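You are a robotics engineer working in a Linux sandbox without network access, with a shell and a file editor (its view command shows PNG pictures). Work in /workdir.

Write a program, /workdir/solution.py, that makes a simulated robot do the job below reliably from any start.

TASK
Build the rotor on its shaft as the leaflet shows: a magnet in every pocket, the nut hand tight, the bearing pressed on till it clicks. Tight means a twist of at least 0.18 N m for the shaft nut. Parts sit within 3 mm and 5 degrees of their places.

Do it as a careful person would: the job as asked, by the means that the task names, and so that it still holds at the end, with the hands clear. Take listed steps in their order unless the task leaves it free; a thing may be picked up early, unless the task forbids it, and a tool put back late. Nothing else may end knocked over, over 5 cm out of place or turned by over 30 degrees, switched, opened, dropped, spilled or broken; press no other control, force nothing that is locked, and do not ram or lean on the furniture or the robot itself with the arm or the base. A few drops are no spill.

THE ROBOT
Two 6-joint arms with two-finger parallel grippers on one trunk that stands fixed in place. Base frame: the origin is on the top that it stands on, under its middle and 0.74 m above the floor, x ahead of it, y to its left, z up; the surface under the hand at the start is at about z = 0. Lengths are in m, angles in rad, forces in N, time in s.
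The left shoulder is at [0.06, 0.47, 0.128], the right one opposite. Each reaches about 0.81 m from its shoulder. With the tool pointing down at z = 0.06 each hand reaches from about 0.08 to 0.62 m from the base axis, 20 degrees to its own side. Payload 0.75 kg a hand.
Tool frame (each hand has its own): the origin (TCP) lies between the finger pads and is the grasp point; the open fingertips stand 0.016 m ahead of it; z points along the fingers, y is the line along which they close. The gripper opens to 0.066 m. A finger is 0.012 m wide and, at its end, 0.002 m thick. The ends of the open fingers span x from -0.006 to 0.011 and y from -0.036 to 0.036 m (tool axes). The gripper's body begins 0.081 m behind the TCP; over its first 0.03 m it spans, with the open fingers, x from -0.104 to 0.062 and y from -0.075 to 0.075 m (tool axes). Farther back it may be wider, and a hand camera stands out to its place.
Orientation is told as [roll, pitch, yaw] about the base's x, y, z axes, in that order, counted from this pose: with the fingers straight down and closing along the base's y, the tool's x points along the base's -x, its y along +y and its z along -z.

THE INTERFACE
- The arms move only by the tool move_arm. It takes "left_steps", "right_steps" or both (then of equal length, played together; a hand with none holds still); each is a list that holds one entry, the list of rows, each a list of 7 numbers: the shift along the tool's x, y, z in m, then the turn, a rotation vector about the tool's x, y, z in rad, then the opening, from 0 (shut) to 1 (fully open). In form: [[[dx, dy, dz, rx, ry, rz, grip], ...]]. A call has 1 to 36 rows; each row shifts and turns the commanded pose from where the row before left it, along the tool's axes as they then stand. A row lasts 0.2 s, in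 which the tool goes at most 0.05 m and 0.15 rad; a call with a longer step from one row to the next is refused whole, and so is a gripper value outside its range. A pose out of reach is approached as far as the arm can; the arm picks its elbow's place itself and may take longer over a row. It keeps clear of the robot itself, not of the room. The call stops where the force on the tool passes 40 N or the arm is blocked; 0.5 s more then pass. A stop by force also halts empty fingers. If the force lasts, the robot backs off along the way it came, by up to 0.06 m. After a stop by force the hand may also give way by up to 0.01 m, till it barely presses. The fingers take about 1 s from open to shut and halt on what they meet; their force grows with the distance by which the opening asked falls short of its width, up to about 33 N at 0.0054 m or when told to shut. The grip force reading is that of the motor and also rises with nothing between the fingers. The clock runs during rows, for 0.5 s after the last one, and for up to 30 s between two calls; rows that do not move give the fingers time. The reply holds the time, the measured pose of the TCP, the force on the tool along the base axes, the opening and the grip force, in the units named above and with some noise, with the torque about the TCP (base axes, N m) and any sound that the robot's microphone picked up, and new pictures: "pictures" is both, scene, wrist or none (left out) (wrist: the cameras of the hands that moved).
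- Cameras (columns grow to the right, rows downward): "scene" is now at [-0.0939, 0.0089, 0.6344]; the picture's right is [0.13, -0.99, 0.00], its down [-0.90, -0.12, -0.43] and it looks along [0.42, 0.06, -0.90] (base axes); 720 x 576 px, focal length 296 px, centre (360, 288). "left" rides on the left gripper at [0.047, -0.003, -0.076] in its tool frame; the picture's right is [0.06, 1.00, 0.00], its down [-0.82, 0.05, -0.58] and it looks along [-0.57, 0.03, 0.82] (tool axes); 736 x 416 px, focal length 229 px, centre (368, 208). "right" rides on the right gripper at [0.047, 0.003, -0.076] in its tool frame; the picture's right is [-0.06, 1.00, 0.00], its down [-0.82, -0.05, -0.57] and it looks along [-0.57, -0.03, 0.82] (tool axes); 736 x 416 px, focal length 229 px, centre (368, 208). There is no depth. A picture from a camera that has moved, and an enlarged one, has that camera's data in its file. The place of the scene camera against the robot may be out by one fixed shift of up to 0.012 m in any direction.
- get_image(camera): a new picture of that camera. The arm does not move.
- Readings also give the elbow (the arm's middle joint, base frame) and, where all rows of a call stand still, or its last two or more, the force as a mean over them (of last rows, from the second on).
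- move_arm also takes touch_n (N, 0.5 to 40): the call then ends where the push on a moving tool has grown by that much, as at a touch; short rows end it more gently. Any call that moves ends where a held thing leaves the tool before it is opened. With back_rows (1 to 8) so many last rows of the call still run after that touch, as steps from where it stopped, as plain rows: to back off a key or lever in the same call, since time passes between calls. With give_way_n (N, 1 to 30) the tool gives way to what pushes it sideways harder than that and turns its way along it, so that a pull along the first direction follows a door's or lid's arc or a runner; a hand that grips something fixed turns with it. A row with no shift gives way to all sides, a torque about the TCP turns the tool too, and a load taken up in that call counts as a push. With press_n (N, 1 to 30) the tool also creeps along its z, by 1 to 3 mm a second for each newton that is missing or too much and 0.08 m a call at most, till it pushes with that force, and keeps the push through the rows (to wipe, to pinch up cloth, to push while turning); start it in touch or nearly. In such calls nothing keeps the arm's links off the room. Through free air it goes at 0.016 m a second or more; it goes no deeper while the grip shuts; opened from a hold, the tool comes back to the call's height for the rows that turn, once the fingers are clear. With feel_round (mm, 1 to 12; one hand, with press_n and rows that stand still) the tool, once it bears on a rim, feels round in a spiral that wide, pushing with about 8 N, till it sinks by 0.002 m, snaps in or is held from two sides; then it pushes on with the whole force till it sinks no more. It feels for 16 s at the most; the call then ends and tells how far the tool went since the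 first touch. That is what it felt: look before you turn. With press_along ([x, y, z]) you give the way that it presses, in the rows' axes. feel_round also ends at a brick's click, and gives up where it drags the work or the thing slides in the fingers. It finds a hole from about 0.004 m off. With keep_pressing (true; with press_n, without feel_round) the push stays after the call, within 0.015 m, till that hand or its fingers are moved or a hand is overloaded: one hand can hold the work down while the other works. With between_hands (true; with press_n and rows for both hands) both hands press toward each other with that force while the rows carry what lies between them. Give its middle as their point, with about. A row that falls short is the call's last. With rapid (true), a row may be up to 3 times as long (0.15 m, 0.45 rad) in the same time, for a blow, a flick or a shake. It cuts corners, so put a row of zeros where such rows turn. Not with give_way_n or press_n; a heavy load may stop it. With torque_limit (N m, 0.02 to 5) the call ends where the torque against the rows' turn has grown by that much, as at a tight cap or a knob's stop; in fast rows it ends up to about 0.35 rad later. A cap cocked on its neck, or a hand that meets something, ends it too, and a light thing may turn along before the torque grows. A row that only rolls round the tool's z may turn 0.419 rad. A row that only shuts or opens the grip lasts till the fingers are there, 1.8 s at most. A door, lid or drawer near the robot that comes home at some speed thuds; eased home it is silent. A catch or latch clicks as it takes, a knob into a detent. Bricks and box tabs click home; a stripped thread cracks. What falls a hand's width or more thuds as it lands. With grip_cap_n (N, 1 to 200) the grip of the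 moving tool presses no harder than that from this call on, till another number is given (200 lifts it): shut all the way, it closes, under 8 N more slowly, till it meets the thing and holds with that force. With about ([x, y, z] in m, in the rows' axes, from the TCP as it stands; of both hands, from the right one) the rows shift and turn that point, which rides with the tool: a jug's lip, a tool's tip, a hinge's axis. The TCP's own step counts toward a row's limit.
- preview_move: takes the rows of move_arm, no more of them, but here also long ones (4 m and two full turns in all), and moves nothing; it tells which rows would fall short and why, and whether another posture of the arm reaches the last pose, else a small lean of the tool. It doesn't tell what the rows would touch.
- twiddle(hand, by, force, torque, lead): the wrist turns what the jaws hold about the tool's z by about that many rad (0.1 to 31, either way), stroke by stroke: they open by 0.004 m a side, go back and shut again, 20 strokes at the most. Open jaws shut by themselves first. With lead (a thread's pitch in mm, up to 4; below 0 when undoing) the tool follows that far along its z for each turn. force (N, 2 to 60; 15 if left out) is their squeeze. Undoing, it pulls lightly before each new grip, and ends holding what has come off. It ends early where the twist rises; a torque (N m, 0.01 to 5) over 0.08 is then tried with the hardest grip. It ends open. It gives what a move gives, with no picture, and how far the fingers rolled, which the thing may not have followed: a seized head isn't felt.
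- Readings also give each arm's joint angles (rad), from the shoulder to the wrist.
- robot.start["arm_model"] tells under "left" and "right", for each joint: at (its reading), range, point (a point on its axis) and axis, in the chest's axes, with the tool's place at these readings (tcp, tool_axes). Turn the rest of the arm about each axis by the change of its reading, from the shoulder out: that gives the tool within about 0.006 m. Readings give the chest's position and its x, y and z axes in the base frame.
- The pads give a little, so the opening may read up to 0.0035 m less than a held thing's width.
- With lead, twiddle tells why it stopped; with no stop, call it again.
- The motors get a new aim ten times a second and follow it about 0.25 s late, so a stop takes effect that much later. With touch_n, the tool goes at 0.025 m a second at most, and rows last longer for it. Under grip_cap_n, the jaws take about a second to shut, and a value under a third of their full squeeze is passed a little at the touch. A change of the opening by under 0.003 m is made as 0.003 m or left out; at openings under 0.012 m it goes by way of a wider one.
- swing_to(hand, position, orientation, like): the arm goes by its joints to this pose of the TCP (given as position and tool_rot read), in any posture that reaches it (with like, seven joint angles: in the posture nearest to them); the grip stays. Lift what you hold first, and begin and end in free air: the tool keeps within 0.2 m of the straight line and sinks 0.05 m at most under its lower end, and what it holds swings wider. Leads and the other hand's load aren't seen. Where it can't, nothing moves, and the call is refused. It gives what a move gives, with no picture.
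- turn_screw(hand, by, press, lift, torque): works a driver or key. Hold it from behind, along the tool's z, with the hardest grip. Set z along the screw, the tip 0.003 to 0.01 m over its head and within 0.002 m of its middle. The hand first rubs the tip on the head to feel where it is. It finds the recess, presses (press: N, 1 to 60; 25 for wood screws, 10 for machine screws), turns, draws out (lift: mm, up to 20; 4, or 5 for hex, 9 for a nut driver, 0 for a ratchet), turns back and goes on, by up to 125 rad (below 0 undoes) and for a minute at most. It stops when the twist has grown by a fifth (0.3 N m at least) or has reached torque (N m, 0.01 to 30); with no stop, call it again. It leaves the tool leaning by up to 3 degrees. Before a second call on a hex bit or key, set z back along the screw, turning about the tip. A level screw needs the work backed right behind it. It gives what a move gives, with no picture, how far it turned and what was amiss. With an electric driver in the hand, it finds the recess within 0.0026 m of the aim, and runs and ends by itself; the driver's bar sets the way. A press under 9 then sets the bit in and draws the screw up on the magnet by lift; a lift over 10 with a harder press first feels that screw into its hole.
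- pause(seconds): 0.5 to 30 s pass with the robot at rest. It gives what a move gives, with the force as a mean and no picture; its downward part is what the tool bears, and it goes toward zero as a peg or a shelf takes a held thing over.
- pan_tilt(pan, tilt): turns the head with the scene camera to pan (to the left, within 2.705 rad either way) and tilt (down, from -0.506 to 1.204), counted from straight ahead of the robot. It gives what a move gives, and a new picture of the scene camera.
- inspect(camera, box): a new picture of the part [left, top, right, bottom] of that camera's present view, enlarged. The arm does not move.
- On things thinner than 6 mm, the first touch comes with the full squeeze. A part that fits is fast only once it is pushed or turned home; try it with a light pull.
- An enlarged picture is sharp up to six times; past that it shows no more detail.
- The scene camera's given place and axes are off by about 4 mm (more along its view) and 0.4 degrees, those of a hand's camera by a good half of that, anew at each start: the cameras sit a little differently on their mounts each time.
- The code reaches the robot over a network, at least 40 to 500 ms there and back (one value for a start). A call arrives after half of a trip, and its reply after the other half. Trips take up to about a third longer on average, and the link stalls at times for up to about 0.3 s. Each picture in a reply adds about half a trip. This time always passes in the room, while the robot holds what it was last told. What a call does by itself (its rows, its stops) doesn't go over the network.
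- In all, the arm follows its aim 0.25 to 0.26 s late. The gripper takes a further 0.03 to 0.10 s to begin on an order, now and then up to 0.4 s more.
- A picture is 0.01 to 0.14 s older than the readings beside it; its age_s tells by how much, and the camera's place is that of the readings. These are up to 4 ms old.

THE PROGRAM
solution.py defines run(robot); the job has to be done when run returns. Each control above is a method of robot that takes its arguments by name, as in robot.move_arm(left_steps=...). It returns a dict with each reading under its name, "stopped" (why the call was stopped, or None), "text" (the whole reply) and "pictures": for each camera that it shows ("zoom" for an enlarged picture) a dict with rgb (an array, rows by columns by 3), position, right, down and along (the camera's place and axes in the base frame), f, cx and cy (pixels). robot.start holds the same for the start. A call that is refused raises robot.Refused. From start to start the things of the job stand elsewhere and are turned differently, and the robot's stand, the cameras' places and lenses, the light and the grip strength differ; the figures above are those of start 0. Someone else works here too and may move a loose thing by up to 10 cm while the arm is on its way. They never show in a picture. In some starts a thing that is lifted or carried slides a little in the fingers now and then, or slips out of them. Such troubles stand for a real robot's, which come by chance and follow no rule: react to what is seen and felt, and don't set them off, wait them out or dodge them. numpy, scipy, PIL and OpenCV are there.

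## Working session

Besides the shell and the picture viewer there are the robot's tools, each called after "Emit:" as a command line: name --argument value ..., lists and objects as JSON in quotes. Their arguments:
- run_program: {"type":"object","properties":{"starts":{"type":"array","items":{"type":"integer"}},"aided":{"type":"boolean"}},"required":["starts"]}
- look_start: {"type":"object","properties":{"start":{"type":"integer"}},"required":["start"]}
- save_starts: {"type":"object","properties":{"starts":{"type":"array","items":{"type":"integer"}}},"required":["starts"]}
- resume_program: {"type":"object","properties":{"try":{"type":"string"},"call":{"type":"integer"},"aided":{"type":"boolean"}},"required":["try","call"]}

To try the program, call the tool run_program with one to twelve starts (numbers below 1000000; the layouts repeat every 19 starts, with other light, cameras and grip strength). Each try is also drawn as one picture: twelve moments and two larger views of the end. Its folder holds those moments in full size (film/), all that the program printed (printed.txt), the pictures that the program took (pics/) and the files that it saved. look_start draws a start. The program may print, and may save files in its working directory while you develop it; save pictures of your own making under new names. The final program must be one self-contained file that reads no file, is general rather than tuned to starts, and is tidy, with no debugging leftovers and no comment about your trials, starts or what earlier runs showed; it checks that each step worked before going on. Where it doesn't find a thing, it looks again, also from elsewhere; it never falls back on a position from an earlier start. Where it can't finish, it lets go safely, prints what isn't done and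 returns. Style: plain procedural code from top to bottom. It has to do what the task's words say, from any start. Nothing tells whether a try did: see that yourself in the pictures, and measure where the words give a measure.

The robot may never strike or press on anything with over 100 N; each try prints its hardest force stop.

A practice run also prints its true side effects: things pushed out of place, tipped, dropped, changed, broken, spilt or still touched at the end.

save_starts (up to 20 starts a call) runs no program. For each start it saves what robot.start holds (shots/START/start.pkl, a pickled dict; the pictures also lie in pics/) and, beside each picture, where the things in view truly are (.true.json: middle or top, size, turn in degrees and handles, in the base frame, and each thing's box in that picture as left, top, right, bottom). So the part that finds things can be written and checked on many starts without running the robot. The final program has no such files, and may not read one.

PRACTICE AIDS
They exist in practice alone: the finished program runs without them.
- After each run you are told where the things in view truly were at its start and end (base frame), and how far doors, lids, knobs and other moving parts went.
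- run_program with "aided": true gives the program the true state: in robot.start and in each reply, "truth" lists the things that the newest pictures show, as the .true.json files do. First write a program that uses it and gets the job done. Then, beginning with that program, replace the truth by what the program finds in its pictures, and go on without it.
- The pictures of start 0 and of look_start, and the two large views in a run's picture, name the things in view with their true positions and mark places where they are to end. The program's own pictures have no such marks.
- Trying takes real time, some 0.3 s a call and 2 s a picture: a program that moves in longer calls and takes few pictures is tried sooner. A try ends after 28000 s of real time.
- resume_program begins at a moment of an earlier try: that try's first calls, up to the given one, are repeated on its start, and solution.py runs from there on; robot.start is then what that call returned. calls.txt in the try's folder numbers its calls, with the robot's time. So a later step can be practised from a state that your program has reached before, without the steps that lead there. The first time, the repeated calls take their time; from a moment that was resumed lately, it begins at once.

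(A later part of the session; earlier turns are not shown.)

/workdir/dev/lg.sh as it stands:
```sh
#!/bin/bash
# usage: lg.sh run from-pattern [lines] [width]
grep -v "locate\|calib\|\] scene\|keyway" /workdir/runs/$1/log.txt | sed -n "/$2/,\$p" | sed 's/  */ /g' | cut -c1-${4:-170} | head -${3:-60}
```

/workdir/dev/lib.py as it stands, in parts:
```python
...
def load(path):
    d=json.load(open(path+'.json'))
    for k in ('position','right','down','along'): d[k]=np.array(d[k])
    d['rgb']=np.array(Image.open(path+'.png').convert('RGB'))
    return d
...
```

Emit:
run_program --starts '[52,53,54,55,56,57,58,59,60,61]' --aided true

```text
start 52: the program ran to its end; ended at 1194 s after 725 calls; force stops 0; side effects: none; picture: runs/033_start52/film.png
truly, at the start (base frame, m): lamination stack middle [0.274, 0.128, 0.016], turned -19.0 degrees; brass end disc middle [0.165, 0.092, 0.017], turned -120.0 degrees; brass end disc middle [0.165, 0.188, 0.017], turned -40.0 degrees; magnet blank middle [0.172, -0.19, 0.02], turned -90.0 degrees; magnet blank middle [0.172, -0.24, 0.02], turned -90.0 degrees; magnet blank middle [0.172, -0.29, 0.02], turned -90.0 degrees; magnet blank middle [0.228, -0.19, 0.02], turned -90.0 degrees; magnet blank middle [0.228, -0.24, 0.02], turned -90.0 degrees; magnet blank middle [0.228, -0.29, 0.02], turned -90.0 degrees; shaft nut middle [0.14, 0.022, 0.005], turned -144.0 degrees; rotor bearing middle [0.335, -0.379, 0.005], turned -127.0 degrees; clipboard middle [0.465, 0.41, 0.009], turned -95.0 degrees; rotor leaflet middle [0.452, -0.073, 0.133], turned -95.0 degrees
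truly, at the end (base frame, m): lamination stack middle [0.273, 0.128, 0.016], turned -19.0 degrees; brass end disc middle [0.165, 0.092, 0.017], turned -120.0 degrees; brass end disc middle [0.165, 0.188, 0.017], turned -40.0 degrees; magnet blank middle [0.172, -0.19, 0.02], turned -90.0 degrees; magnet blank middle [0.129, 0.403, 0.003], turned 7.0 degrees; magnet blank middle [0.228, -0.24, 0.02], turned -90.0 degrees; shaft nut middle [0.14, 0.022, 0.005], turned -144.0 degrees; rotor bearing middle [0.335, -0.379, 0.005], turned -127.0 degrees; rotor leaflet middle [0.416, -0.101, 0.133], turned -99.0 degrees
magnet ok 131; magnet FAILED the magnet is not to be seen where a hand can get it;

start 53: the program ran to its end; ended at 807 s after 475 calls; force stops 0; side effects: none; picture: runs/033_start53/film.png
truly, at the start (base frame, m): lamination stack middle [0.357, 0.018, 0.016], turned 147.0 degrees; brass end disc middle [0.215, 0.142, 0.017], turned -120.0 degrees; brass end disc middle [0.215, 0.238, 0.017], turned -40.0 degrees; magnet blank middle [0.222, -0.14, 0.02], turned -90.0 degrees; magnet blank middle [0.222, -0.19, 0.02], turned -90.0 degrees; magnet blank middle [0.222, -0.24, 0.02], turned -90.0 degrees; magnet blank middle [0.278, -0.14, 0.02], turned -90.0 degrees; magnet blank middle [0.278, -0.19, 0.02], turned -90.0 degrees; magnet blank middle [0.278, -0.24, 0.02], turned -90.0 degrees; shaft nut middle [0.368, -0.286, 0.005], turned 49.0 degrees; rotor bearing middle [0.119, -0.108, 0.005], turned 40.0 degrees; clipboard middle [0.515, 0.46, 0.009], turned -95.0 degrees; rotor leaflet middle [0.535, 0.067, 0.133], turned -95.0 degrees
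truly, at the end (base frame, m): 
magnet ok 135; magnet ok 59; magnet ok 62; magnet ok 93;

start 54: the program ran to its end; ended at 1221 s after 579 calls; force stops 0; side effects: none; picture: runs/033_start54/film.png
truly, at the start (base frame, m): lamination stack middle [0.018, 0.264, 0.016], turned 97.0 degrees; brass end disc middle [0.114, 0.144, 0.017], turned -116.0 degrees; brass end disc middle [0.115, 0.238, 0.017], turned -40.0 degrees; magnet blank middle [0.122, -0.14, 0.02], turned -90.0 degrees; magnet blank middle [0.122, -0.19, 0.02], turned -90.0 degrees; magnet blank middle [0.122, -0.24, 0.02], turned -90.0 degrees; magnet blank middle [0.178, -0.14, 0.02], turned -90.0 degrees; magnet blank middle [0.178, -0.19, 0.02], turned -90.0 degrees; magnet blank middle [0.178, -0.24, 0.02], turned -90.0 degrees; shaft nut middle [0.206, 0.067, 0.005], turned 176.0 degrees; rotor bearing middle [0.247, -0.266, 0.005], turned 11.0 degrees; clipboard middle [0.415, 0.46, 0.009], turned -95.0 degrees; rotor leaflet middle [0.458, 0.041, 0.133], turned -103.0 degrees
truly, at the end (base frame, m): lamination stack middle [0.018, 0.264, 0.016], turned 97.0 degrees; brass end disc middle [0.114, 0.144, 0.017], turned -116.0 degrees; brass end disc middle [0.115, 0.238, 0.017], turned -40.0 degrees; magnet blank middle [0.001, -0.159, 0.016], turned 56.0 degrees; magnet blank middle [0.122, -0.24, 0.02], turned -90.0 degrees; magnet blank middle [0.269, -0.04, 0.016], turned 86.0 degrees; magnet blank middle [0.05, -0.083, 0.016], turned 57.0 degrees; shaft nut middle [0.206, 0.067, 0.005], turned 176.0 degrees; rotor bearing middle [0.247, -0.266, 0.005], turned 11.0 degrees; clipboard middle [0.415, 0.46, 0.009], turned -95.0 degrees; rotor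 leaflet middle [0.458, 0.041, 0.133], turned -103.0 degrees
magnet ok 111; magnet ok 102; magnet ok 193; magnet ok 51;

start 55: the program ran to its end; ended at 618 s after 388 calls; force stops 0; side effects: none; picture: runs/033_start55/film.png
truly, at the start (base frame, m): lamination stack middle [0.284, 0.265, 0.016], turned 147.0 degrees; brass end disc middle [0.165, 0.142, 0.017], turned -120.0 degrees; brass end disc middle [0.165, 0.238, 0.017], turned -40.0 degrees; magnet blank middle [0.172, -0.14, 0.02], turned -90.0 degrees; magnet blank middle [0.172, -0.19, 0.02], turned -90.0 degrees; magnet blank middle [0.172, -0.24, 0.02], turned -90.0 degrees; magnet blank middle [0.228, -0.14, 0.02], turned -90.0 degrees; magnet blank middle [0.228, -0.19, 0.02], turned -90.0 degrees; magnet blank middle [0.228, -0.24, 0.02], turned -90.0 degrees; shaft nut middle [0.272, 0.032, 0.005], turned 125.0 degrees; rotor bearing middle [0.019, -0.109, 0.005], turned -141.0 degrees; rotor leaflet middle [0.449, -0.125, 0.133], turned -97.0 degrees
truly, at the end (base frame, m): lamination stack middle [0.284, 0.265, 0.016], turned 147.0 degrees; brass end disc middle [0.165, 0.142, 0.017], turned -120.0 degrees; brass end disc middle [0.165, 0.238, 0.017], turned -40.0 degrees; magnet blank middle [0.172, -0.14, 0.02], turned -90.0 degrees; magnet blank middle [0.086, 0.082, 0.016], turned -63.0 degrees; magnet blank middle [0.172, -0.24, 0.02], turned -90.0 degrees; magnet blank middle [0.26, -0.227, 0.016], turned 62.0 degrees; magnet blank middle [0.228, -0.19, 0.02], turned -90.0 degrees; magnet blank middle [0.091, -0.107, 0.016], turned 116.0 degrees; shaft nut middle [0.272, 0.032, 0.005], turned 125.0 degrees; rotor bearing middle [0.019, -0.109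, 0.005], turned -141.0 degrees; rotor leaflet middle [0.449, -0.125, 0.133], turned -97.0 degrees
magnet ok 95; magnet ok 18; magnet ok 50; magnet ok 95;

start 56: the program ran to its end; ended at 643 s after 332 calls; force stops 0; side effects: none; picture: runs/033_start56/film.png
truly, at the start (base frame, m): lamination stack middle [0.262, 0.049, 0.016], turned 82.0 degrees; brass end disc middle [0.117, 0.142, 0.017], turned -106.0 degrees; brass end disc middle [0.115, 0.238, 0.017], turned -40.0 degrees; magnet blank middle [0.122, -0.14, 0.02], turned -90.0 degrees; magnet blank middle [0.122, -0.19, 0.02], turned -90.0 degrees; magnet blank middle [0.122, -0.24, 0.02], turned -90.0 degrees; magnet blank middle [0.178, -0.14, 0.02], turned -90.0 degrees; magnet blank middle [0.178, -0.19, 0.02], turned -90.0 degrees; magnet blank middle [0.178, -0.24, 0.02], turned -90.0 degrees; shaft nut middle [-0.024, -0.243, 0.005], turned -52.0 degrees; rotor bearing middle [0.277, -0.251, 0.005], turned 83.0 degrees; clipboard middle [0.415, 0.46, 0.009], turned -95.0 degrees
truly, at the end (base frame, m): lamination stack middle [0.261, 0.05, 0.016], turned 82.0 degrees; brass end disc middle [0.117, 0.142, 0.017], turned -106.0 degrees; brass end disc middle [0.115, 0.238, 0.017], turned -40.0 degrees; magnet blank middle [0.046, 0.103, 0.016], turned 154.0 degrees; magnet blank middle [0.263, -0.042, 0.016], turned -120.0 degrees; magnet blank middle [0.122, -0.24, 0.02], turned -90.0 degrees; magnet blank middle [0.054, -0.079, 0.016], turned -151.0 degrees; shaft nut middle [-0.024, -0.243, 0.005], turned -52.0 degrees; rotor bearing middle [0.277, -0.251, 0.005], turned 83.0 degrees; clipboard middle [0.415, 0.46, 0.009], turned -95.0 degrees;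 rotor leaflet middle [0.472, 0.019, 0.133], turned -100.0 degrees
magnet ok 49; magnet ok 93; magnet ok 19; magnet ok 47;

start 57: the program ran to its end; ended at 2026 s after 1097 calls; force stops 0; side effects: none; picture: runs/033_start57/film.png
truly, at the start (base frame, m): lamination stack middle [0.351, 0.041, 0.016], turned 68.0 degrees; brass end disc middle [0.215, 0.142, 0.017], turned -120.0 degrees; brass end disc middle [0.215, 0.238, 0.017], turned -40.0 degrees; magnet blank middle [0.222, -0.14, 0.02], turned -90.0 degrees; magnet blank middle [0.222, -0.19, 0.02], turned -90.0 degrees; magnet blank middle [0.222, -0.24, 0.02], turned -90.0 degrees; magnet blank middle [0.278, -0.14, 0.02], turned -90.0 degrees; magnet blank middle [0.278, -0.19, 0.02], turned -90.0 degrees; magnet blank middle [0.278, -0.24, 0.02], turned -90.0 degrees; shaft nut middle [0.348, -0.096, 0.005], turned 174.0 degrees; rotor bearing middle [0.109, -0.245, 0.005], turned -10.0 degrees; clipboard middle [0.515, 0.46, 0.009], turned -95.0 degrees
truly, at the end (base frame, m): 
magnet ok 242; magnet ok 505; magnet ok 182; magnet ok 40;

start 58: the program ran to its end; ended at 827 s after 437 calls; force stops 0; side effects: none; picture: runs/033_start58/film.png
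truly, at the start (base frame, m): lamination stack middle [0.375, -0.094, 0.016], turned 15.0 degrees; brass end disc middle [0.215, 0.142, 0.017], turned -120.0 degrees; brass end disc middle [0.215, 0.238, 0.017], turned -40.0 degrees; magnet blank middle [0.222, -0.14, 0.02], turned -90.0 degrees; magnet blank middle [0.222, -0.19, 0.02], turned -90.0 degrees; magnet blank middle [0.222, -0.24, 0.02], turned -90.0 degrees; magnet blank middle [0.278, -0.14, 0.02], turned -90.0 degrees; magnet blank middle [0.278, -0.19, 0.02], turned -90.0 degrees; magnet blank middle [0.278, -0.24, 0.02], turned -90.0 degrees; shaft nut middle [0.375, 0.137, 0.005], turned -79.0 degrees; rotor bearing middle [0.061, -0.094, 0.005], turned 24.0 degrees; clipboard middle [0.515, 0.46, 0.009], turned -95.0 degrees; rotor leaflet middle [0.525, -0.009, 0.133], turned -89.0 degrees
truly, at the end (base frame, m): 
magnet ok 52; magnet ok 151; magnet ok 19; magnet ok 90;

start 59: the program ran to its end; ended at 1125 s after 642 calls; force stops 0; side effects: none; picture: runs/033_start59/film.png
truly, at the start (base frame, m): lamination stack middle [0.249, 0.264, 0.016], turned 140.0 degrees; brass end disc middle [0.114, 0.24, 0.017], turned -127.0 degrees; brass end disc middle [0.115, 0.338, 0.017], turned -40.0 degrees; magnet blank middle [0.122, -0.04, 0.02], turned -90.0 degrees; magnet blank middle [0.122, -0.09, 0.02], turned -90.0 degrees; magnet blank middle [0.122, -0.14, 0.02], turned -90.0 degrees; magnet blank middle [0.178, -0.04, 0.02], turned -90.0 degrees; magnet blank middle [0.178, -0.09, 0.02], turned -90.0 degrees; magnet blank middle [0.178, -0.14, 0.02], turned -90.0 degrees; shaft nut middle [0.107, -0.213, 0.005], turned -80.0 degrees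; rotor bearing middle [0.255, 0.038, 0.005], turned -30.0 degrees; clipboard middle [0.415, 0.56, 0.009], turned -95.0 degrees; rotor leaflet middle [0.43, 0.022, 0.133], turned -92.0 degrees
truly, at the end (base frame, m): 
magnet ok 138; magnet ok 90; magnet ok 144; magnet ok 144;

start 60: the program ran to its end; ended at 668 s after 374 calls; force stops 0; side effects: none; picture: runs/033_start60/film.png
truly, at the start (base frame, m): lamination stack middle [0.286, 0.175, 0.016], turned -36.0 degrees; brass end disc middle [0.165, 0.142, 0.017], turned -120.0 degrees; brass end disc middle [0.167, 0.238, 0.017], turned -44.0 degrees; magnet blank middle [0.172, -0.14, 0.02], turned -90.0 degrees; magnet blank middle [0.172, -0.19, 0.02], turned -90.0 degrees; magnet blank middle [0.172, -0.24, 0.02], turned -90.0 degrees; magnet blank middle [0.228, -0.14, 0.02], turned -90.0 degrees; magnet blank middle [0.228, -0.19, 0.02], turned -90.0 degrees; magnet blank middle [0.228, -0.24, 0.02], turned -90.0 degrees; shaft nut middle [0.36, -0.293, 0.005], turned -162.0 degrees; rotor bearing middle [0.319, 0.057, 0.005], turned -38.0 degrees; rotor leaflet middle [0.513, -0.037, 0.133], turned -87.0 degrees
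truly, at the end (base frame, m): lamination stack middle [0.286, 0.175, 0.016], turned -36.0 degrees; brass end disc middle [0.165, 0.142, 0.017], turned -120.0 degrees; brass end disc middle [0.167, 0.238, 0.017], turned -44.0 degrees; magnet blank middle [0.013, -0.11, 0.016], turned -36.0 degrees; magnet blank middle [0.172, -0.19, 0.02], turned -90.0 degrees; magnet blank middle [0.172, -0.24, 0.02], turned -90.0 degrees; magnet blank middle [0.228, -0.14, 0.02], turned -90.0 degrees; magnet blank middle [0.069, -0.094, 0.016], turned -140.0 degrees; magnet blank middle [0.326, -0.012, 0.016], turned -166.0 degrees; shaft nut middle [0.36, -0.293, 0.005], turned -162.0 degrees; rotor bearing middle [0.319, 0.057, 0.005], turned -38.0 degrees; clipboard middle [0.465, 0.46, 0.009], turned -95.0 degrees
magnet ok 49; magnet ok 19; magnet ok 89; magnet ok 102;

start 61: the program ran to its end; ended at 836 s after 425 calls; force stops 0; side effects: none; picture: runs/033_start61/film.png
truly, at the start (base frame, m): lamination stack middle [0.266, 0.173, 0.016], turned -23.0 degrees; brass end disc middle [0.115, 0.092, 0.017], turned -120.0 degrees; brass end disc middle [0.114, 0.186, 0.017], turned -31.0 degrees; magnet blank middle [0.122, -0.19, 0.02], turned -90.0 degrees; magnet blank middle [0.122, -0.24, 0.02], turned -90.0 degrees; magnet blank middle [0.122, -0.29, 0.02], turned -90.0 degrees; magnet blank middle [0.178, -0.19, 0.02], turned -90.0 degrees; magnet blank middle [0.178, -0.24, 0.02], turned -90.0 degrees; magnet blank middle [0.178, -0.29, 0.02], turned -90.0 degrees; shaft nut middle [0.005, -0.171, 0.005], turned 32.0 degrees; rotor bearing middle [0.21, -0.387, 0.005], turned -22.0 degrees; clipboard middle [0.415, 0.41,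 0.009], turned -95.0 degrees; rotor leaflet middle [0.406, -0.131, 0.133], turned -82.0 degrees
truly, at the end (base frame, m): lamination stack middle [0.266, 0.173, 0.016], turned -23.0 degrees; brass end disc middle [0.115, 0.092, 0.017], turned -120.0 degrees; brass end disc middle [0.114, 0.186, 0.017], turned -31.0 degrees; magnet blank middle [0.026, 0.124, 0.016], turned -134.0 degrees; magnet blank middle [0.122, -0.24, 0.02], turned -90.0 degrees; magnet blank middle [0.194, 0.055, 0.016], turned 154.0 degrees; magnet blank middle [0.178, -0.19, 0.02], turned -90.0 degrees; magnet blank middle [0.178, -0.24, 0.02], turned -90.0 degrees; magnet blank middle [0.178, -0.29, 0.02], turned -90.0 degrees; shaft nut middle [0.005, -0.171, 0.005], turned 32.0 degrees; rotor bearing middle [0.21, -0.387, 0.005], turned -22.0 degrees; rotor leaflet middle [0.406, -0.131, 0.133], turned -82.0 degrees
magnet ok 98; magnet ok 95; magnet ok 60; magnet ok 48;
```

```bash
cd /workdir; dev/lg.sh 033_start57 'DROPPED|RECOVERED|look_for|fetch|put at|SLIPPED|new things|FAILED' 70 190; echo; dev/lg.sh 033_start52 'DROPPED|RECOVERED|new things' 10 250
```

```text
(no output)
```

```bash
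cd /workdir; cat dev/lg.sh; ls runs/033_start57 | head; grep -E 'DROPPED|RECOVERED|look_for|fetch|put at|SLIPPED|new things|FAILED' runs/033_start57/log.txt | sed 's/  */ /g' | cut -c1-170 | head -70
```

```text
#!/bin/bash
# usage: lg.sh run from-pattern [lines] [width]
grep -v "locate\|calib\|\] scene\|keyway" /workdir/runs/$1/log.txt | sed -n "/$2/,\$p" | sed 's/  */ /g' | cut -c1-${4:-170} | head -${3:-60}
calls.txt
ck_1040.pkl
ck_298.pkl
ck_30.pkl
ck_829.pkl
film
film.png
log.txt
meta.pkl
pics
[ 56 89s] DROPPED [ 231.14 -113.51 176.71]
[ 65 93s] new things [[199.0, 41.0, 0.0]] near [ 231.14 -113.51 176.71] []
[ 74 112s] look_for magnet [198.89 41.16 0. ] 0.025 0.47 [186.4 55.1 19.5 -65.3 89.2] [193. 40. 20.] TRUE [198 30 15] 24.0 tilt 90
[ 84 132s] look_for magnet [ 231.14 -113.51 0. ] 0.025 0.30 [ 216.5 -127.3 1.4 -3.9 17.7] [ 218. -132. 17.] TRUE [ 222 -190 20] -90.0
[ 94 153s] look_for magnet [ 221.43 -131.02 0. ] 0.025 0.54 [ 214.4 -108.5 12.9 -88.4 89.8] [ 214. -125. 13.] TRUE [ 278 -140 20] -90.0
[ 94 153s] fetch right 0.004 [ 198.5 -124.5 27.8 -0. 133. ] 39.0 False [ 0. 0. 0. -88.4 89.8]
[121 212s] look_for magnet [ 214.39 -124.52 0. ] 0.025 0.24 [ 237.9 -106.7 22.3 -91.6 88. ] [ 222. -107. 23.] TRUE [ 278 -140 20] -90.0
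[131 222s] new things [[199.0, 41.0, 0.0]] near [ 214.39 -124.52 13. ] []
[140 241s] look_for magnet [198.96 41.15 0. ] 0.025 0.87 [201.1 25.6 16.9 -69.7 88.8] [194. 40. 17.] TRUE [198 30 15] 24.0 tilt 90
[140 241s] fetch left 0.002 [191.8 45.7 30.2 0. 180. ] 24.4 False [ 0. 0. 0. -69.7 88.8]
[160 281s] put at [131. 76.3 13.8 61. 179.9] [ 118.8 58.9 3.1 -129.7 88.8]
[183 324s] look_for magnet [128.78 70.79 0. ] 0.025 0.62 [ 117.6 55.7 2.6 -122.7 90.4] [127. 69. 2.] TRUE [128 58 3] -34.0 tilt 90
[183 324s] fetch left 0.033 [134.7 79.9 13.2 54.8 140. ] 29.2 True [ 0. 0. 0. -127.6 180. ]
[201 364s] put at [ 137.2 84.9 33.9 -125.4 129.7] [128. 72. 32. 52.4 180. ]
[203 370s] SLIPPED in fetch [135.1 81.2 208.6 78.9 138.7]
[215 380s] new things [[207.0, 28.0, 0.0]] near [135.1 81.17 208.62] []
[224 399s] look_for magnet [206.53 27.8 0. ] 0.025 0.93 [202.5 11.9 14.5 -91.9 89.8] [202. 28. 15.] TRUE [202 17 15] 2.0 tilt 90
[224 399s] fetch left -0.003 [200.3 27.8 28. 0. 180. ] 39.0 False [ 0. 0. 0. -91.9 89.8]
[243 436s] put at [129.5 23.2 16.6 65.5 179.8] [135.6 38.1 3. 58.1 89.8]
[265 483s] look_for magnet [128.61 23.88 0. ] 0.025 0.90 [136.4 38.6 4. 57.5 91.1] [129. 25. 4.] TRUE [129 13 3] 152.0 tilt 90
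[265 483s] fetch left 0.034 [ 133.6 33.5 18. -119. 133. ] 29.3 True [ 0. 0. 0. -115.5 0.1]
[286 523s] put at [139.4 78.8 26.6 29.7 137.8] [128. 72. 0. 34.5 0.1]
[298 555s] RECOVERED [128.6 70.9 0.1 34.8 0. ] TRUE [128 59 16] -57.0 465.9 242
[324 596s] DROPPED [266.65 -37.49 175.41]
[333 601s] new things [[174.0, -31.0, 0.0], [124.0, 59.0, 0.0]] near [266.65 -37.49 175.41] []
[342 619s] look_for magnet [173.55 -30.85 0. ] 0.025 0.91 [187.4 -39.2 4.2 -34.8 90.5] [174. -31. 4.] TRUE [176 -41 3] 60.0 tilt 90
[342 619s] fetch left 0.005 [172.8 -32.5 17.3 0. 180. ] 39.1 False [ 0. 0. 0. 153.3 89.5]
[371 677s] look_for magnet [173.69 -31.04 0. ] 0.025 0.41 [161.7 -22.1 2.6 -32.4 90.2] [175. -30. 3.] TRUE [176 -41 3] 60.0 tilt 90
[381 687s] new things [[173.0, -31.0, 0.0], [123.0, 59.0, 0.0]] near [173.69 -31.04 4.08] []
[390 705s] look_for magnet [173.49 -30.92 0. ] 0.025 0.42 [161.8 -22. 1.8 -32.7 89.8] [176. -30. 2.] TRUE [176 -41 3] 60.0 tilt 90
[400 723s] look_for magnet [123.32 59.16 0. ] 0.025 0.11 [122.1 66.5 3.4 21.4 31. ] [119. 59. 17.] TRUE [128 59 16] -57.0
[411 746s] look_for magnet [ 221.43 -131.02 0. ] 0.025 0.54 [ 214.5 -108.5 12.1 -89. 88.7] [ 214. -124. 13.] TRUE [ 222 -190 20] -90.0
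[411 746s] fetch right 0.003 [ 195.8 -124.4 23.2 179.8 140. ] 39.1 False [ 0. 0. 0. -89. 88.7]
[440 806s] look_for magnet [ 214.44 -124.49 0. ] 0.025 0.26 [ 237.8 -107.1 23.1 -91.3 87.2] [ 222. -108. 24.] TRUE [ 222 -190 20] -90.0
[450 816s] new things [[174.0, -31.0, 0.0], [124.0, 59.0, 0.0]] near [ 214.44 -124.49 12.51] []
[459 834s] look_for magnet [173.55 -31. 0. ] 0.025 0.62 [187.6 -39.2 4. -35.2 89.6] [174. -31. 4.] TRUE [176 -41 3] 60.0 tilt 90
[459 834s] fetch left 0.004 [172.9 -32.6 17.3 0. 180. ] 39.0 False [ 0. 0. 0. -35.2 89.6]
[489 894s] look_for magnet [173.75 -31.15 0. ] 0.025 0.38 [164.1 -24.4 -0.5 -37. 38.3] [174. -27. 12.] TRUE [176 -41 3] 60.0 tilt 90
[499 904s] new things [[174.0, -31.0, 0.0], [123.0, 59.0, 0.0]] near [173.75 -31.15 4.16] []
[508 922s] look_for magnet [173.63 -30.87 0. ] 0.025 0.38 [188.8 -38. 3.4 -33.9 89.2] [175. -30. 4.] TRUE [176 -41 3] 60.0 tilt 90
[518 940s] look_for magnet [123.35 59.3 0. ] 0.025 0.11 [ 127.5 59.8 5.1 -131.5 17.5] [124. 56. 20.] TRUE [128 59 16] -57.0
[529 963s] look_for magnet [ 221.43 -131.02 0. ] 0.025 0.35 [ 215. -140.1 11.9 85.7 90.1] [ 215. -124. 12.] TRUE [ 222 -190 20] -90.0
[539 982s] look_for magnet [ 277.43 -131.26 0. ] 0.025 0.54 [ 276.7 -126.8 4. -7. 23.6] [ 276. -133. 19.] TRUE [ 278 -190 20] -90.0
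[539 982s] fetch right 0.036 [ 275.4 -136.7 29. 0. 180. ] 17.2 True [ 0. 0. 0. -6.9 0.2]
[568 1041s] look_for magnet [ 275.88 -133.2 0. ] 0.025 0.53 [ 281.4 -109. 12.2 -85.9 87.8] [ 281. -125. 13.] TRUE [ 278 -190 20] -90.0
[578 1052s] new things [[173.0, -31.0, 0.0], [123.0, 59.0, 0.0]] near [ 275.88 -133.2 18.66] []
[587 1070s] look_for magnet [173.4 -30.87 0. ] 0.025 0.29 [187.5 -38.8 3.6 -37.2 77.4] [174. -32. 7.] TRUE [176 -41 3] 60.0 tilt 90
[587 1070s] fetch right -0.006 [ 277.8 -125. 25.5 0. 180. ] 44.2 False [ 0. 0. 0. -85.9 87.8]
[616 1126s] look_for magnet [ 281.3 -125.01 0. ] 0.025 0.24 [ 257.8 -107.2 15.2 96.8 41.6] [ 266. -114. 27.] TRUE [ 278 -190 20] -90.0
[626 1137s] new things [[174.0, -31.0, 0.0], [123.0, 59.0, 0.0]] near [ 281.3 -125.01 12.78] []
[635 1155s] look_for magnet [173.63 -30.9 0. ] 0.025 0.38 [187.4 -39.4 5. -33.5 91.7] [174. -31. 5.] TRUE [176 -41 3] 60.0 tilt 90
[645 1174s] look_for magnet [123.32 59.16 0. ] 0.025 0.15 [121.4 68.9 5.2 30.3 35.3] [121. 60. 18.] TRUE [128 59 16] -57.0
[655 1193s] look_for magnet [ 281.3 -125.01 0. ] 0.025 0.39 [ 281. -141.2 13.8 88.8 92.1] [ 281. -125. 13.] TRUE [ 278 -190 20] -90.0
[665 1214s] look_for magnet [ 277.2 -181.26 0. ] 0.025 0.20 [ 281.2 -221.1 13.4 91.5 89.9] [ 281. -205. 13.] TRUE [ 278 -190 20] -90.0
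[675 1235s] look_for magnet [ 221.43 -131.02 0. ] 0.025 0.29 [ 214.4 -108.3 12.3 -89.3 89.3] [ 214. -124. 13.] TRUE [ 222 -190 20] -90.0
[675 1235s] fetch right -0.002 [ 281.2 -121.7 26.5 0. 180. ] 29.1 False [ 0. 0. 0. -89.6 87.9]
[706 1288s] look_for magnet [ 281.15 -125.22 0. ] 0.025 0.26 [ 281. -141. 13.6 86.7 92.7] [ 282. -125. 13.] TRUE [ 278 -190 20] -90.0
[716 1299s] new things [[174.0, -31.0, 0.0], [123.0, 59.0, 0.0]] near [ 281.15 -125.22 13.22] []
[725 1317s] look_for magnet [173.57 -30.92 0. ] 0.025 0.43 [187.2 -39.3 4.9 146.6 89.8] [173. -31. 5.] TRUE [176 -41 3] 60.0 tilt 90
[735 1336s] look_for magnet [123.35 59.3 0. ] 0.025 0.16 [121.2 70.2 1. 25.1 34.3] [121. 61. 14.] TRUE [128 59 16] -57.0
[745 1355s] look_for magnet [ 281.15 -125.22 0. ] 0.025 0.22 [258.4 -98.8 3.4 154.1 84.6] [ 274. -100. 5.] TRUE [ 278 -190 20] -90.0
[755 1376s] look_for magnet [ 277.2 -181.26 0. ] 0.025 0.17 [ 281.2 -221.1 13.7 91.6 90. ] [ 281. -205. 14.] TRUE [ 278 -190 20] -90.0
[755 1376s] fetch left 0.006 [172.6 -32.7 18.5 0. 180. ] 39.0 False [ 0. 0. 0. 146.6 89.8]
[774 1416s] put at [132.1 -21.9 20.7 -51.6 179.1] [120.1 -10.1 3. -63.4 89.8]
[797 1463s] look_for magnet [128.59 -24.67 0. ] 0.025 0.90 [120.9 -9.5 3.1 -63.9 90.4] [129. -23. 3.] TRUE [130 -35 3] -150.0 tilt 90
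[797 1463s] fetch right 0.040 [133.8 -32.5 17.4 119.5 133. ] 29.3 True [ 0. 0. 0. -57.1 180. ]
[818 1507s] put at [128.1 -33.5 24.8 90.4 137. ] [128. -48. 32. -87.1 180. ]
[829 1532s] RECOVERED [128.5 -47.9 0. -93.8 0. ] TRUE [132 -59 16] 179.0 935.7 505
[858 1576s] DROPPED [ 276.31 -105.43 167.72]
[867 1580s] new things [[274.0, -61.0, 0.0], [128.0, -60.0, 0.0], [131.0, -38.0, 0.0], [123.0, 60.0, 0.0]] near [ 276.31 -105.43 167.72] []
```

```bash
cd /workdir; sed -n '/^\[342 /,/^\[371 /p' runs/033_start57/log.txt | sed 's/  */ /g' | cut -c1-170; cat dev/show.py | head -40; python3 dev/show.py 033_start57 94 539 342 371 -c 2 -s 0.8 -r
```

```text
[342 619s] look_for magnet [173.55 -30.85 0. ] 0.025 0.91 [187.4 -39.2 4.2 -34.8 90.5] [174. -31. 4.] TRUE [176 -41 3] 60.0 tilt 90
[342 619s] fetch left 0.005 [172.8 -32.5 17.3 0. 180. ] 39.1 False [ 0. 0. 0. 153.3 89.5]
[350 639s] again 0.86 [ 1.9 1.3 -1.4 1.2 -0.4 0. ] TRUE [176 -41 3] 60.0 tilt 90
[353 643s] again 0.96 [ 0. 0.1 -0.2 0.5 -0.2 -0.1] TRUE [176 -41 3] 60.0 tilt 90
[355 647s] touch z 27.8 [ 0.8 -0.1 3.2 0. 0.1 0.4] F [-0.68, 2.97, 8.66] gap 38.4
[356 649s] touch z 27.7 [ 0.8 -0.1 6.1 -0.4 -0.1 0.9] F [-1.14, 4.52, 14.96] gap 38.2
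[358 652s] shut z 26.4 [ 1.5 0.4 10.8 -0.4 -0.1 1.3] F [0.54, -2.37, 0.83] gap 0.0
[371 677s] look_for magnet [173.69 -31.04 0. ] 0.025 0.41 [161.7 -22.1 2.6 -32.4 90.2] [175. -30. 3.] TRUE [176 -41 3] 60.0 tilt 90
# usage: show.py run n1 n2 ... (call numbers) [-c cols] [-s scale] [-r raw]
exec(open('/workdir/dev/lib.py').read())
import argparse
ap=argparse.ArgumentParser();ap.add_argument('run');ap.add_argument('ns',nargs='*',type=int);ap.add_argument('-c',type=int,default=3);ap.add_argument('-s',type=float,default=0.7);ap.add_argument('-r',action='store_true');ap.add_argument('-o',default='/workdir/tmp/m.png');ap.add_argument('-k',type=int,default=3)
a=ap.parse_args()
run=a.run if a.run.startswith('runs') else 'runs/'+a.run
M=pickle.load(open(run+'/meta.pkl','rb'))
files=sorted((f for f in glob.glob(run+'/pics/*.png') if not f.split('/')[-1].startswith('000')),key=lambda f:(int(f.split('/')[-1].split('_')[0]),f))
P=M.get('pics',{})
ims=[]
for n in a.ns:
    m=M[n]
    f=run+'/scene_%03d.jpg'%n
    if not glob.glob(f): f=files[P[n]]
    rgb=np.array(Image.open(f).convert('RGB'))
    v=make_view(dict(rgb=rgb,**m['pic']),m['camera'])
    im=draw(v,[] if a.r else [(T,e.astype(float)) for r,T,e in m['items'][:a.k]])
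    cv2.putText(im,'%d '%n+' '.join('%.2f'%r[0] for r,T,e in m['items'][:a.k]),(5,22),0,0.7,(255,255,0),2)
    ims.append(cv2.resize(im,(int(736*a.s),int(416*a.s)) if im.shape[1]<1000 else (int(720*a.s*2),int(576*a.s*2)),interpolation=cv2.INTER_AREA))
while len(ims)%a.c: ims.append(ims[-1]*0)
Image.fromarray(np.vstack([np.hstack(ims[k:k+a.c]) for k in range(0,len(ims),a.c)])).save(a.o)
```

View /workdir/tmp/m.png

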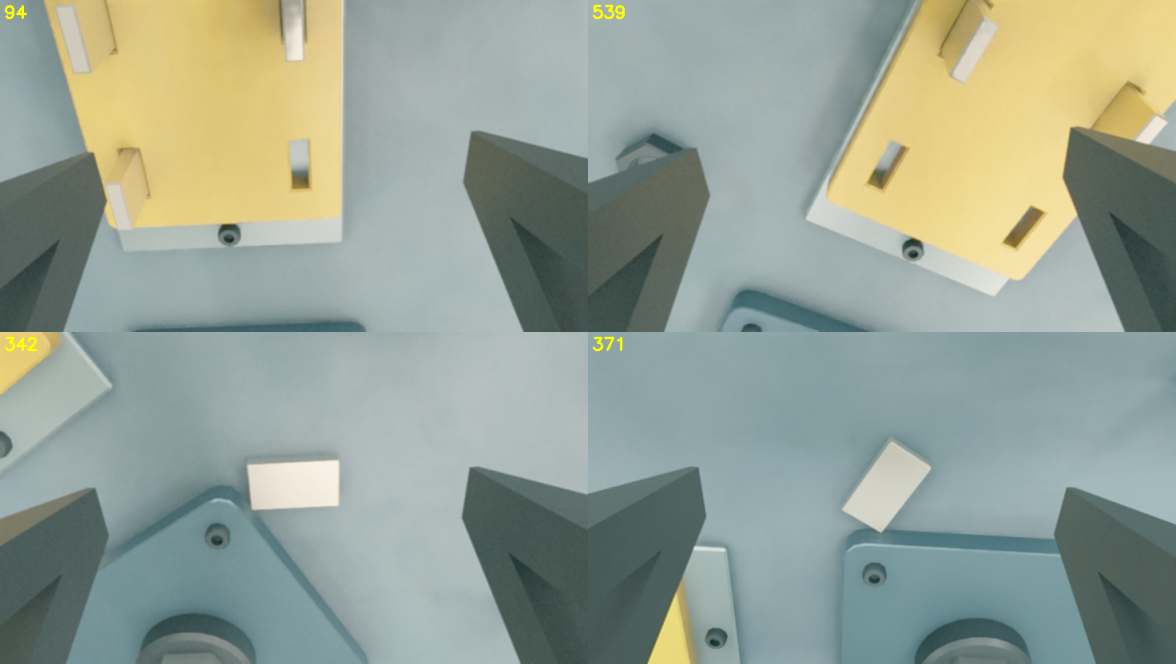

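```bash
cd /workdir; grep -E 'DROPPED|RECOVERED|fetch|put at|SLIPPED|new things|FAILED|>>' runs/033_start52/log.txt | sed 's/  */ /g' | cut -c1-200 | sed -n 1,40p | tail -22; python3 - <<'E'
import pickle
M=pickle.load(open('/workdir/runs/033_start57/meta.pkl','rb'))
print([k for k in M if isinstance(k,int) and (60<k<80 or 360<k<392)])
E
```

```text
[373 616s] >> move_arm ["right hand out of reach, approached as far as the arm can: row 3 (row 3: the arm would meet the robot's body; short by 0.004 m and 0.122 rad)"]
[374 617s] >> move_arm ["right hand out of reach, approached as far as the arm can: row 1 (row 1: the arm would meet the robot's body; short by 0.005 m and 0.122 rad)"]
[385 634s] fetch right 0.001 [ 228.2 -151.4 16.8 0. 180. ] 44.0 False [ 0. 0. 0. -1.1 89.8]
[422 692s] new things [] near [ 228.2 -147.91 2.93] []
[596 1001s] >> move_arm ["right hand out of reach, approached as far as the arm can: row 2 (row 2: the arm would meet the robot's body; short by 0.003 m and 0.087 rad)"]
[597 1002s] >> move_arm ["right hand out of reach, approached as far as the arm can: row 1 (row 1: the arm would meet the robot's body; short by 0.005 m and 0.122 rad)"]
[632 1062s] >> move_arm ["right hand out of reach, approached as far as the arm can: row 17 (row 17: the arm would meet the robot's body; short by 0.032 m and 0.052 rad)"]
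[633 1062s] >> move_arm ["right hand out of reach, approached as far as the arm can: row 1 (row 1: the arm would meet the robot's body; short by 0.023 m and 0.035 rad)"]
[636 1065s] >> move_arm ["right hand out of reach, approached as far as the arm can: row 5 (row 5: the arm would meet the robot's body; short by 0.001 m and 0.052 rad)"]
[637 1066s] >> move_arm ["right hand out of reach, approached as far as the arm can: row 1 (row 1: the arm would meet the robot's body; short by 0.004 m and 0.122 rad)"]
[640 1069s] >> move_arm ["right hand out of reach, approached as far as the arm can: row 1 (row 1: the arm would meet the robot's body; short by 0.009 m and 0.122 rad)"]
[641 1070s] >> move_arm ["right hand out of reach, approached as far as the arm can: row 1 (row 1: the arm would meet the robot's body; short by 0.01 m and 0.122 rad)"]
[644 1072s] >> move_arm ["right hand out of reach, approached as far as the arm can: row 1 (row 1: the arm would meet the robot's body; short by 0.034 m and 0.035 rad)"]
[645 1073s] >> move_arm ["right hand out of reach, approached as far as the arm can: row 1 (row 1: the arm would meet the robot's body; short by 0.022 m and 0.017 rad)"]
[648 1076s] >> move_arm ["right hand out of reach, approached as far as the arm can: row 1 (row 1: the arm would meet the robot's body; short by 0.035 m and 0.017 rad)"]
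[658 1090s] >> move_arm ["right hand out of reach, approached as far as the arm can: row 1 (row 1: the arm would meet the robot's body; short by 0.037 m and 0.017 rad)"]
[669 1105s] >> move_arm ["right hand out of reach, approached as far as the arm can: row 1 (row 1: the arm would meet the robot's body; short by 0.039 m and 0.017 rad)"]
[680 1121s] >> move_arm ["right hand out of reach, approached as far as the arm can: row 1 (row 1: the arm would meet the robot's body; short by 0.036 m and 0.017 rad)"]
[691 1137s] >> move_arm ["right hand out of reach, approached as far as the arm can: row 1 (row 1: the arm would meet the robot's body; short by 0.037 m and 0.017 rad)"]
[702 1153s] >> move_arm ["right hand out of reach, approached as far as the arm can: row 1 (row 1: the arm would meet the robot's body; short by 0.036 m and 0.017 rad)"]
[713 1166s] >> move_arm ["right hand out of reach, approached as far as the arm can: row 1 (row 1: the arm would meet the robot's body; short by 0.039 m and 0.017 rad)"]
[725 1194s] FAILED Traceback (most recent call last):
[65, 69, 74, 79, 366, 371, 375, 381, 385, 390]
```

```bash
cd /workdir; grep -E 'DROPPED|RECOVERED|fetch|put at|SLIPPED|new things|FAILED|look_for' runs/033_start52/log.txt | sed 's/  */ /g' | cut -c1-160 | sed -n 6,34p; python3 dev/show.py 033_start57 366 385 69 74 -c 2 -s 0.7 -r
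```

```text
[106 149s] look_for magnet [ 205.18 -103.03 0. ] 0.025 0.72 [ 179.5 -106.4 3.6 5. 94. ] [ 195. -110. 3.] TRUE [ 195 -122 3] -102.0 tilt 90
[106 149s] fetch right -0.003 [ 194.8 -111.3 13.2 0. 180. ] 39.6 False [ 0. 0. 0. 152.6 86. ]
[127 183s] put at [ 79.4 95.3 23.6 119.5 179.6] [ 92. 85.5 4.8 122.6 86. ]
[155 243s] look_for magnet [80.41 97.74 0. ] 0.025 0.92 [ 62.7 106.2 3.4 -42.5 90. ] [75. 96. 3.] TRUE [75 84 3] -129.0 tilt 90
[155 243s] fetch left 0.034 [ 66.8 102.7 18.2 -40.1 133. ] 29.2 True [ 0. 0. 0. 137.5 180. ]
[174 284s] put at [ 92.9 93.8 23.9 -9.6 137.2] [ 80. 96. 32. 167.5 180. ]
[185 310s] RECOVERED [ 80.6 96. 0.1 172.6 0. ] TRUE [80 81 16] -99.0 tilt 180 231.9 131
[206 337s] DROPPED [109.26 100.35 176.85]
[215 342s] new things [] near [109.26 100.35 176.85] []
[224 357s] look_for magnet [109.26 100.35 0. ] 0.025 0.11 [134.2 100.4 -0. 4.7 11.1] [137. 101. 16.] TRUE [ 172 -190 20] -90.0
[234 374s] look_for magnet [167.77 105.31 0. ] 0.025 0.28 [ 182.1 130.4 1.4 -161.8 89.7] [167. 125. 1.] TRUE [129 403 3] 7.0 tilt 90
[244 391s] look_for magnet [141.43 34.88 0. ] 0.025 0.25 [153.3 14.6 0.2 110. 25.5] [159. 18. 15.] TRUE [ 172 -190 20] -90.0
[254 413s] look_for magnet [168.6 202.45 0. ] 0.025 0.37 [ 177.5 175.8 8. -157.3 81.4] [162. 179. 10.] TRUE [129 403 3] 7.0 tilt 90
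[264 430s] look_for magnet [275.88 140.06 0. ] 0.025 0.10 [ 260.7 117.8 2.8 -107.6 0.3] [261. 118. 19.] TRUE [129 403 3] 7.0 tilt 90
[275 451s] look_for magnet [ 172.41 -180.2 0. ] 0.025 0.28 [ 199.2 -154.4 21.7 -81.1 64. ] [ 185. -157. 29.] TRUE [ 172 -190 20] -90.0
[285 468s] look_for magnet [ 228.41 -180.74 0. ] 0.025 0.36 [ 232.6 -189.3 12.5 104.2 88.6] [ 233. -173. 13.] TRUE [ 172 -190 20] -90.0
[294 483s] look_for magnet [199.8 -38.32 81.7 ] 0.025 0.35 [187.1 -52. 75. -12.9 3.8] [188. -52. 91.] TRUE [ 172 -190 20] -90.0
[304 502s] look_for magnet [120. 80. 0.] 0.08 0.19 [ 159.8 171.3 3.9 -101.4 90. ] [157. 156. 4.] TRUE [129 403 3] 7.0 tilt 90
[314 520s] look_for magnet [120. 240. 0.] 0.08 0.13 [155. 175.4 11. -89.7 90.3] [155. 159. 11.] TRUE [129 403 3] 7.0 tilt 90
[324 531s] look_for magnet [-40. 80. 0.] 0.08 0.17 [ 9.2 21.8 1.8 -159.4 90. ] [-6. 16. 2.] TRUE [ 172 -190 20] -90.0
[333 545s] look_for magnet [280. 80. 0.] 0.08 0.16 [215.1 15.6 3.8 87.4 90. ] [231. 15. 4.] TRUE [ 172 -190 20] -90.0
[344 562s] look_for magnet [120. -80. 0.] 0.08 0.27 [ 188.1 -147.7 1.6 -180. 91.4] [ 172. -148. 1.] TRUE [ 172 -190 20] -90.0
[355 586s] look_for magnet [-40. 240. 0.] 0.08 0.04 [-86.3 188.4 13.4 65.3 0.2] [-86. 188. 29.] TRUE [129 403 3] 7.0 tilt 90
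[365 602s] look_for magnet [280. 240. 0.] 0.08 0.15 [299.8 318.7 11.6 -5.5 0.2] [300. 319. 28.] TRUE [129 403 3] 7.0 tilt 90
[376 618s] look_for magnet [-40. -80. 0.] 0.08 0.16 [ -1.4 -10.4 22.2 -119.1 89.5] [-15. -3. 22.] TRUE [ 172 -190 20] -90.0
[385 634s] look_for magnet [280. -80. 0.] 0.08 0.40 [ 212.2 -147.8 2.9 -1.1 89.8] [ 228. -148. 3.] TRUE [ 172 -190 20] -90.0
[385 634s] fetch right 0.001 [ 228.2 -151.4 16.8 0. 180. ] 44.0 False [ 0. 0. 0. -1.1 89.8]
[412 681s] look_for magnet [ 228.2 -147.91 0. ] 0.025 0.23 [ 232.1 -188.8 10.4 92.4 84.9] [ 233. -173. 12.] TRUE [ 172 -190 20] -90.0
[422 692s] new things [] near [ 228.2 -147.91 2.93] []
```

View /workdir/tmp/m.png

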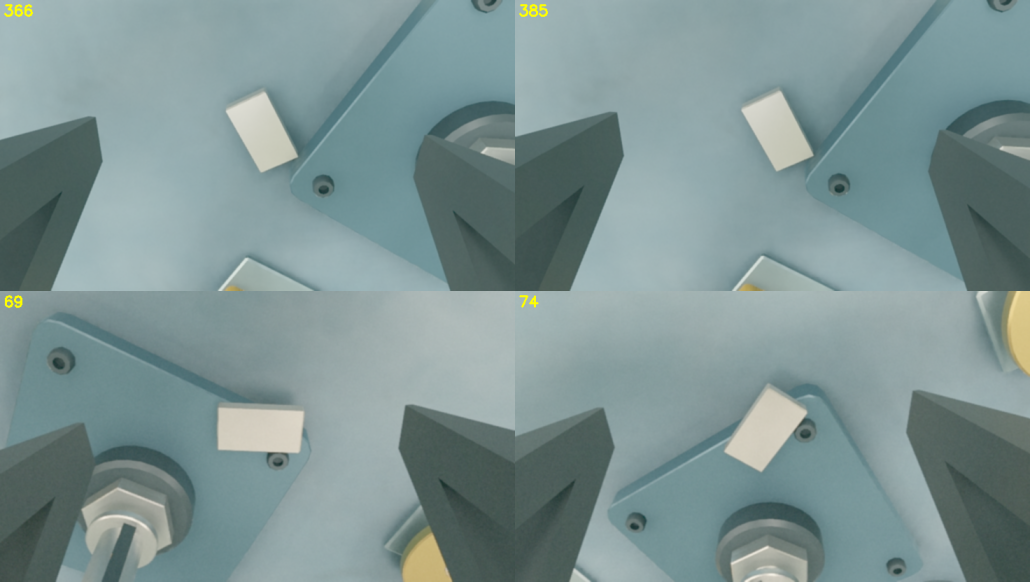

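```bash
cd /workdir; sed -n '/^\[62[0-9] /,/^\[669 /p' runs/033_start52/log.txt | sed 's/  */ /g' | cut -c1-200 | head -12; python3 - <<'E'
exec(open('/workdir/dev/looks.py').read())
M=pickle.load(open('/workdir/runs/033_start52/meta.pkl','rb'))
for d in M['drives']:
    if 628<=d['n']<=670 and d['arm']=='right': print(d['n'],d['rows'],np.degrees(d['q0']).round(),'goal',np.degrees(d['goal']).round(),'->',np.degrees(d['q1']).round(),d['done'])
E
sed -n '630,637p' runs/033_start52/calls.txt | cut -c1-200
```

```text
628 1 [ 11.   0. 101.  -1.  78.   9.] goal [ 11.   0. 105.  -1.  74.   8.] -> [ 11.   0. 105.  -1.  74.   8.] True
631 2 [ 11.   0. 105.  -1.  74.   8.] goal [ 11.  -1. 102.  -1.  78.   8.] -> [ 11.  -0. 101.  -1.  78.   9.] True
632 19 [ 11.  -0. 101.  -1.  78.   9.] goal [103.  43.  34.  -1. 102. 161.] -> [ 96.  19.  73.  -2.  86. 145.] False
633 6 [ 96.  19.  73.  -2.  86. 145.] goal [103.  45.  34.  -1.  99. 161.] -> [ 96.  19.  72.  -2.  86. 145.] False
636 33 [ 96.  19.  72.  -2.  86. 145.] goal [ 98.  44.  33.  -1. 102. -84.] -> [ 96.  22.  68.  -1.  87. 114.] False
637 29 [ 96.  22.  68.  -1.  87. 114.] goal [ 98.  42.  41.  -1.  96. -84.] -> [ 96.  23.  68.  -1.  87. 113.] False
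640 45 [ 96.  23.  68.  -1.  87. 113.] goal [ 144.  -41.  135.   -1.   85. -158.] -> [ 96.  23.  68.  -1.  88. 113.] False
641 45 [ 96.  23.  68.  -1.  88. 113.] goal [ 144.  -41.  139.   -1.   81. -158.] -> [ 96.  23.  68.  -1.  88. 113.] False
644 13 [ 96.  23.  67.  -1.  88. 113.] goal [158. -41. 135.  -1.  85. 156.] -> [ 96.  23.  67.  -1.  88. 113.] False
645 22 [ 96.  23.  67.  -1.  88. 113.] goal [158. -41. 139.  -1.  81. 156.] -> [ 96.  23.  67.  -1.  88. 113.] False
648 15 [ 96.  23.  67.  -1.  88. 113.] goal [  6. -28. 119.  -1.  88.   4.] -> [ 96.  23.  67.  -1.  88. 113.] False
658 15 [ 96.  23.  67.  -1.  88. 113.] goal [  6. -28. 119.  -1.  88.   4.] -> [ 96.  23.  67.  -1.  88. 113.] False
669 15 [ 96.  23.  67.  -1.  88. 113.] goal [  6. -28. 119.  -1.  88.   4.] -> [ 96.  23.  67.  -1.  88. 113.] False
630 1055.7 s inspect
631 1057.6 s move_arm
632 1061.6 s move_arm
633 1062.5 s move_arm
634 1063.5 s move_arm
635 1063.7 s inspect
636 1065.4 s move_arm
637 1066.3 s move_arm
```

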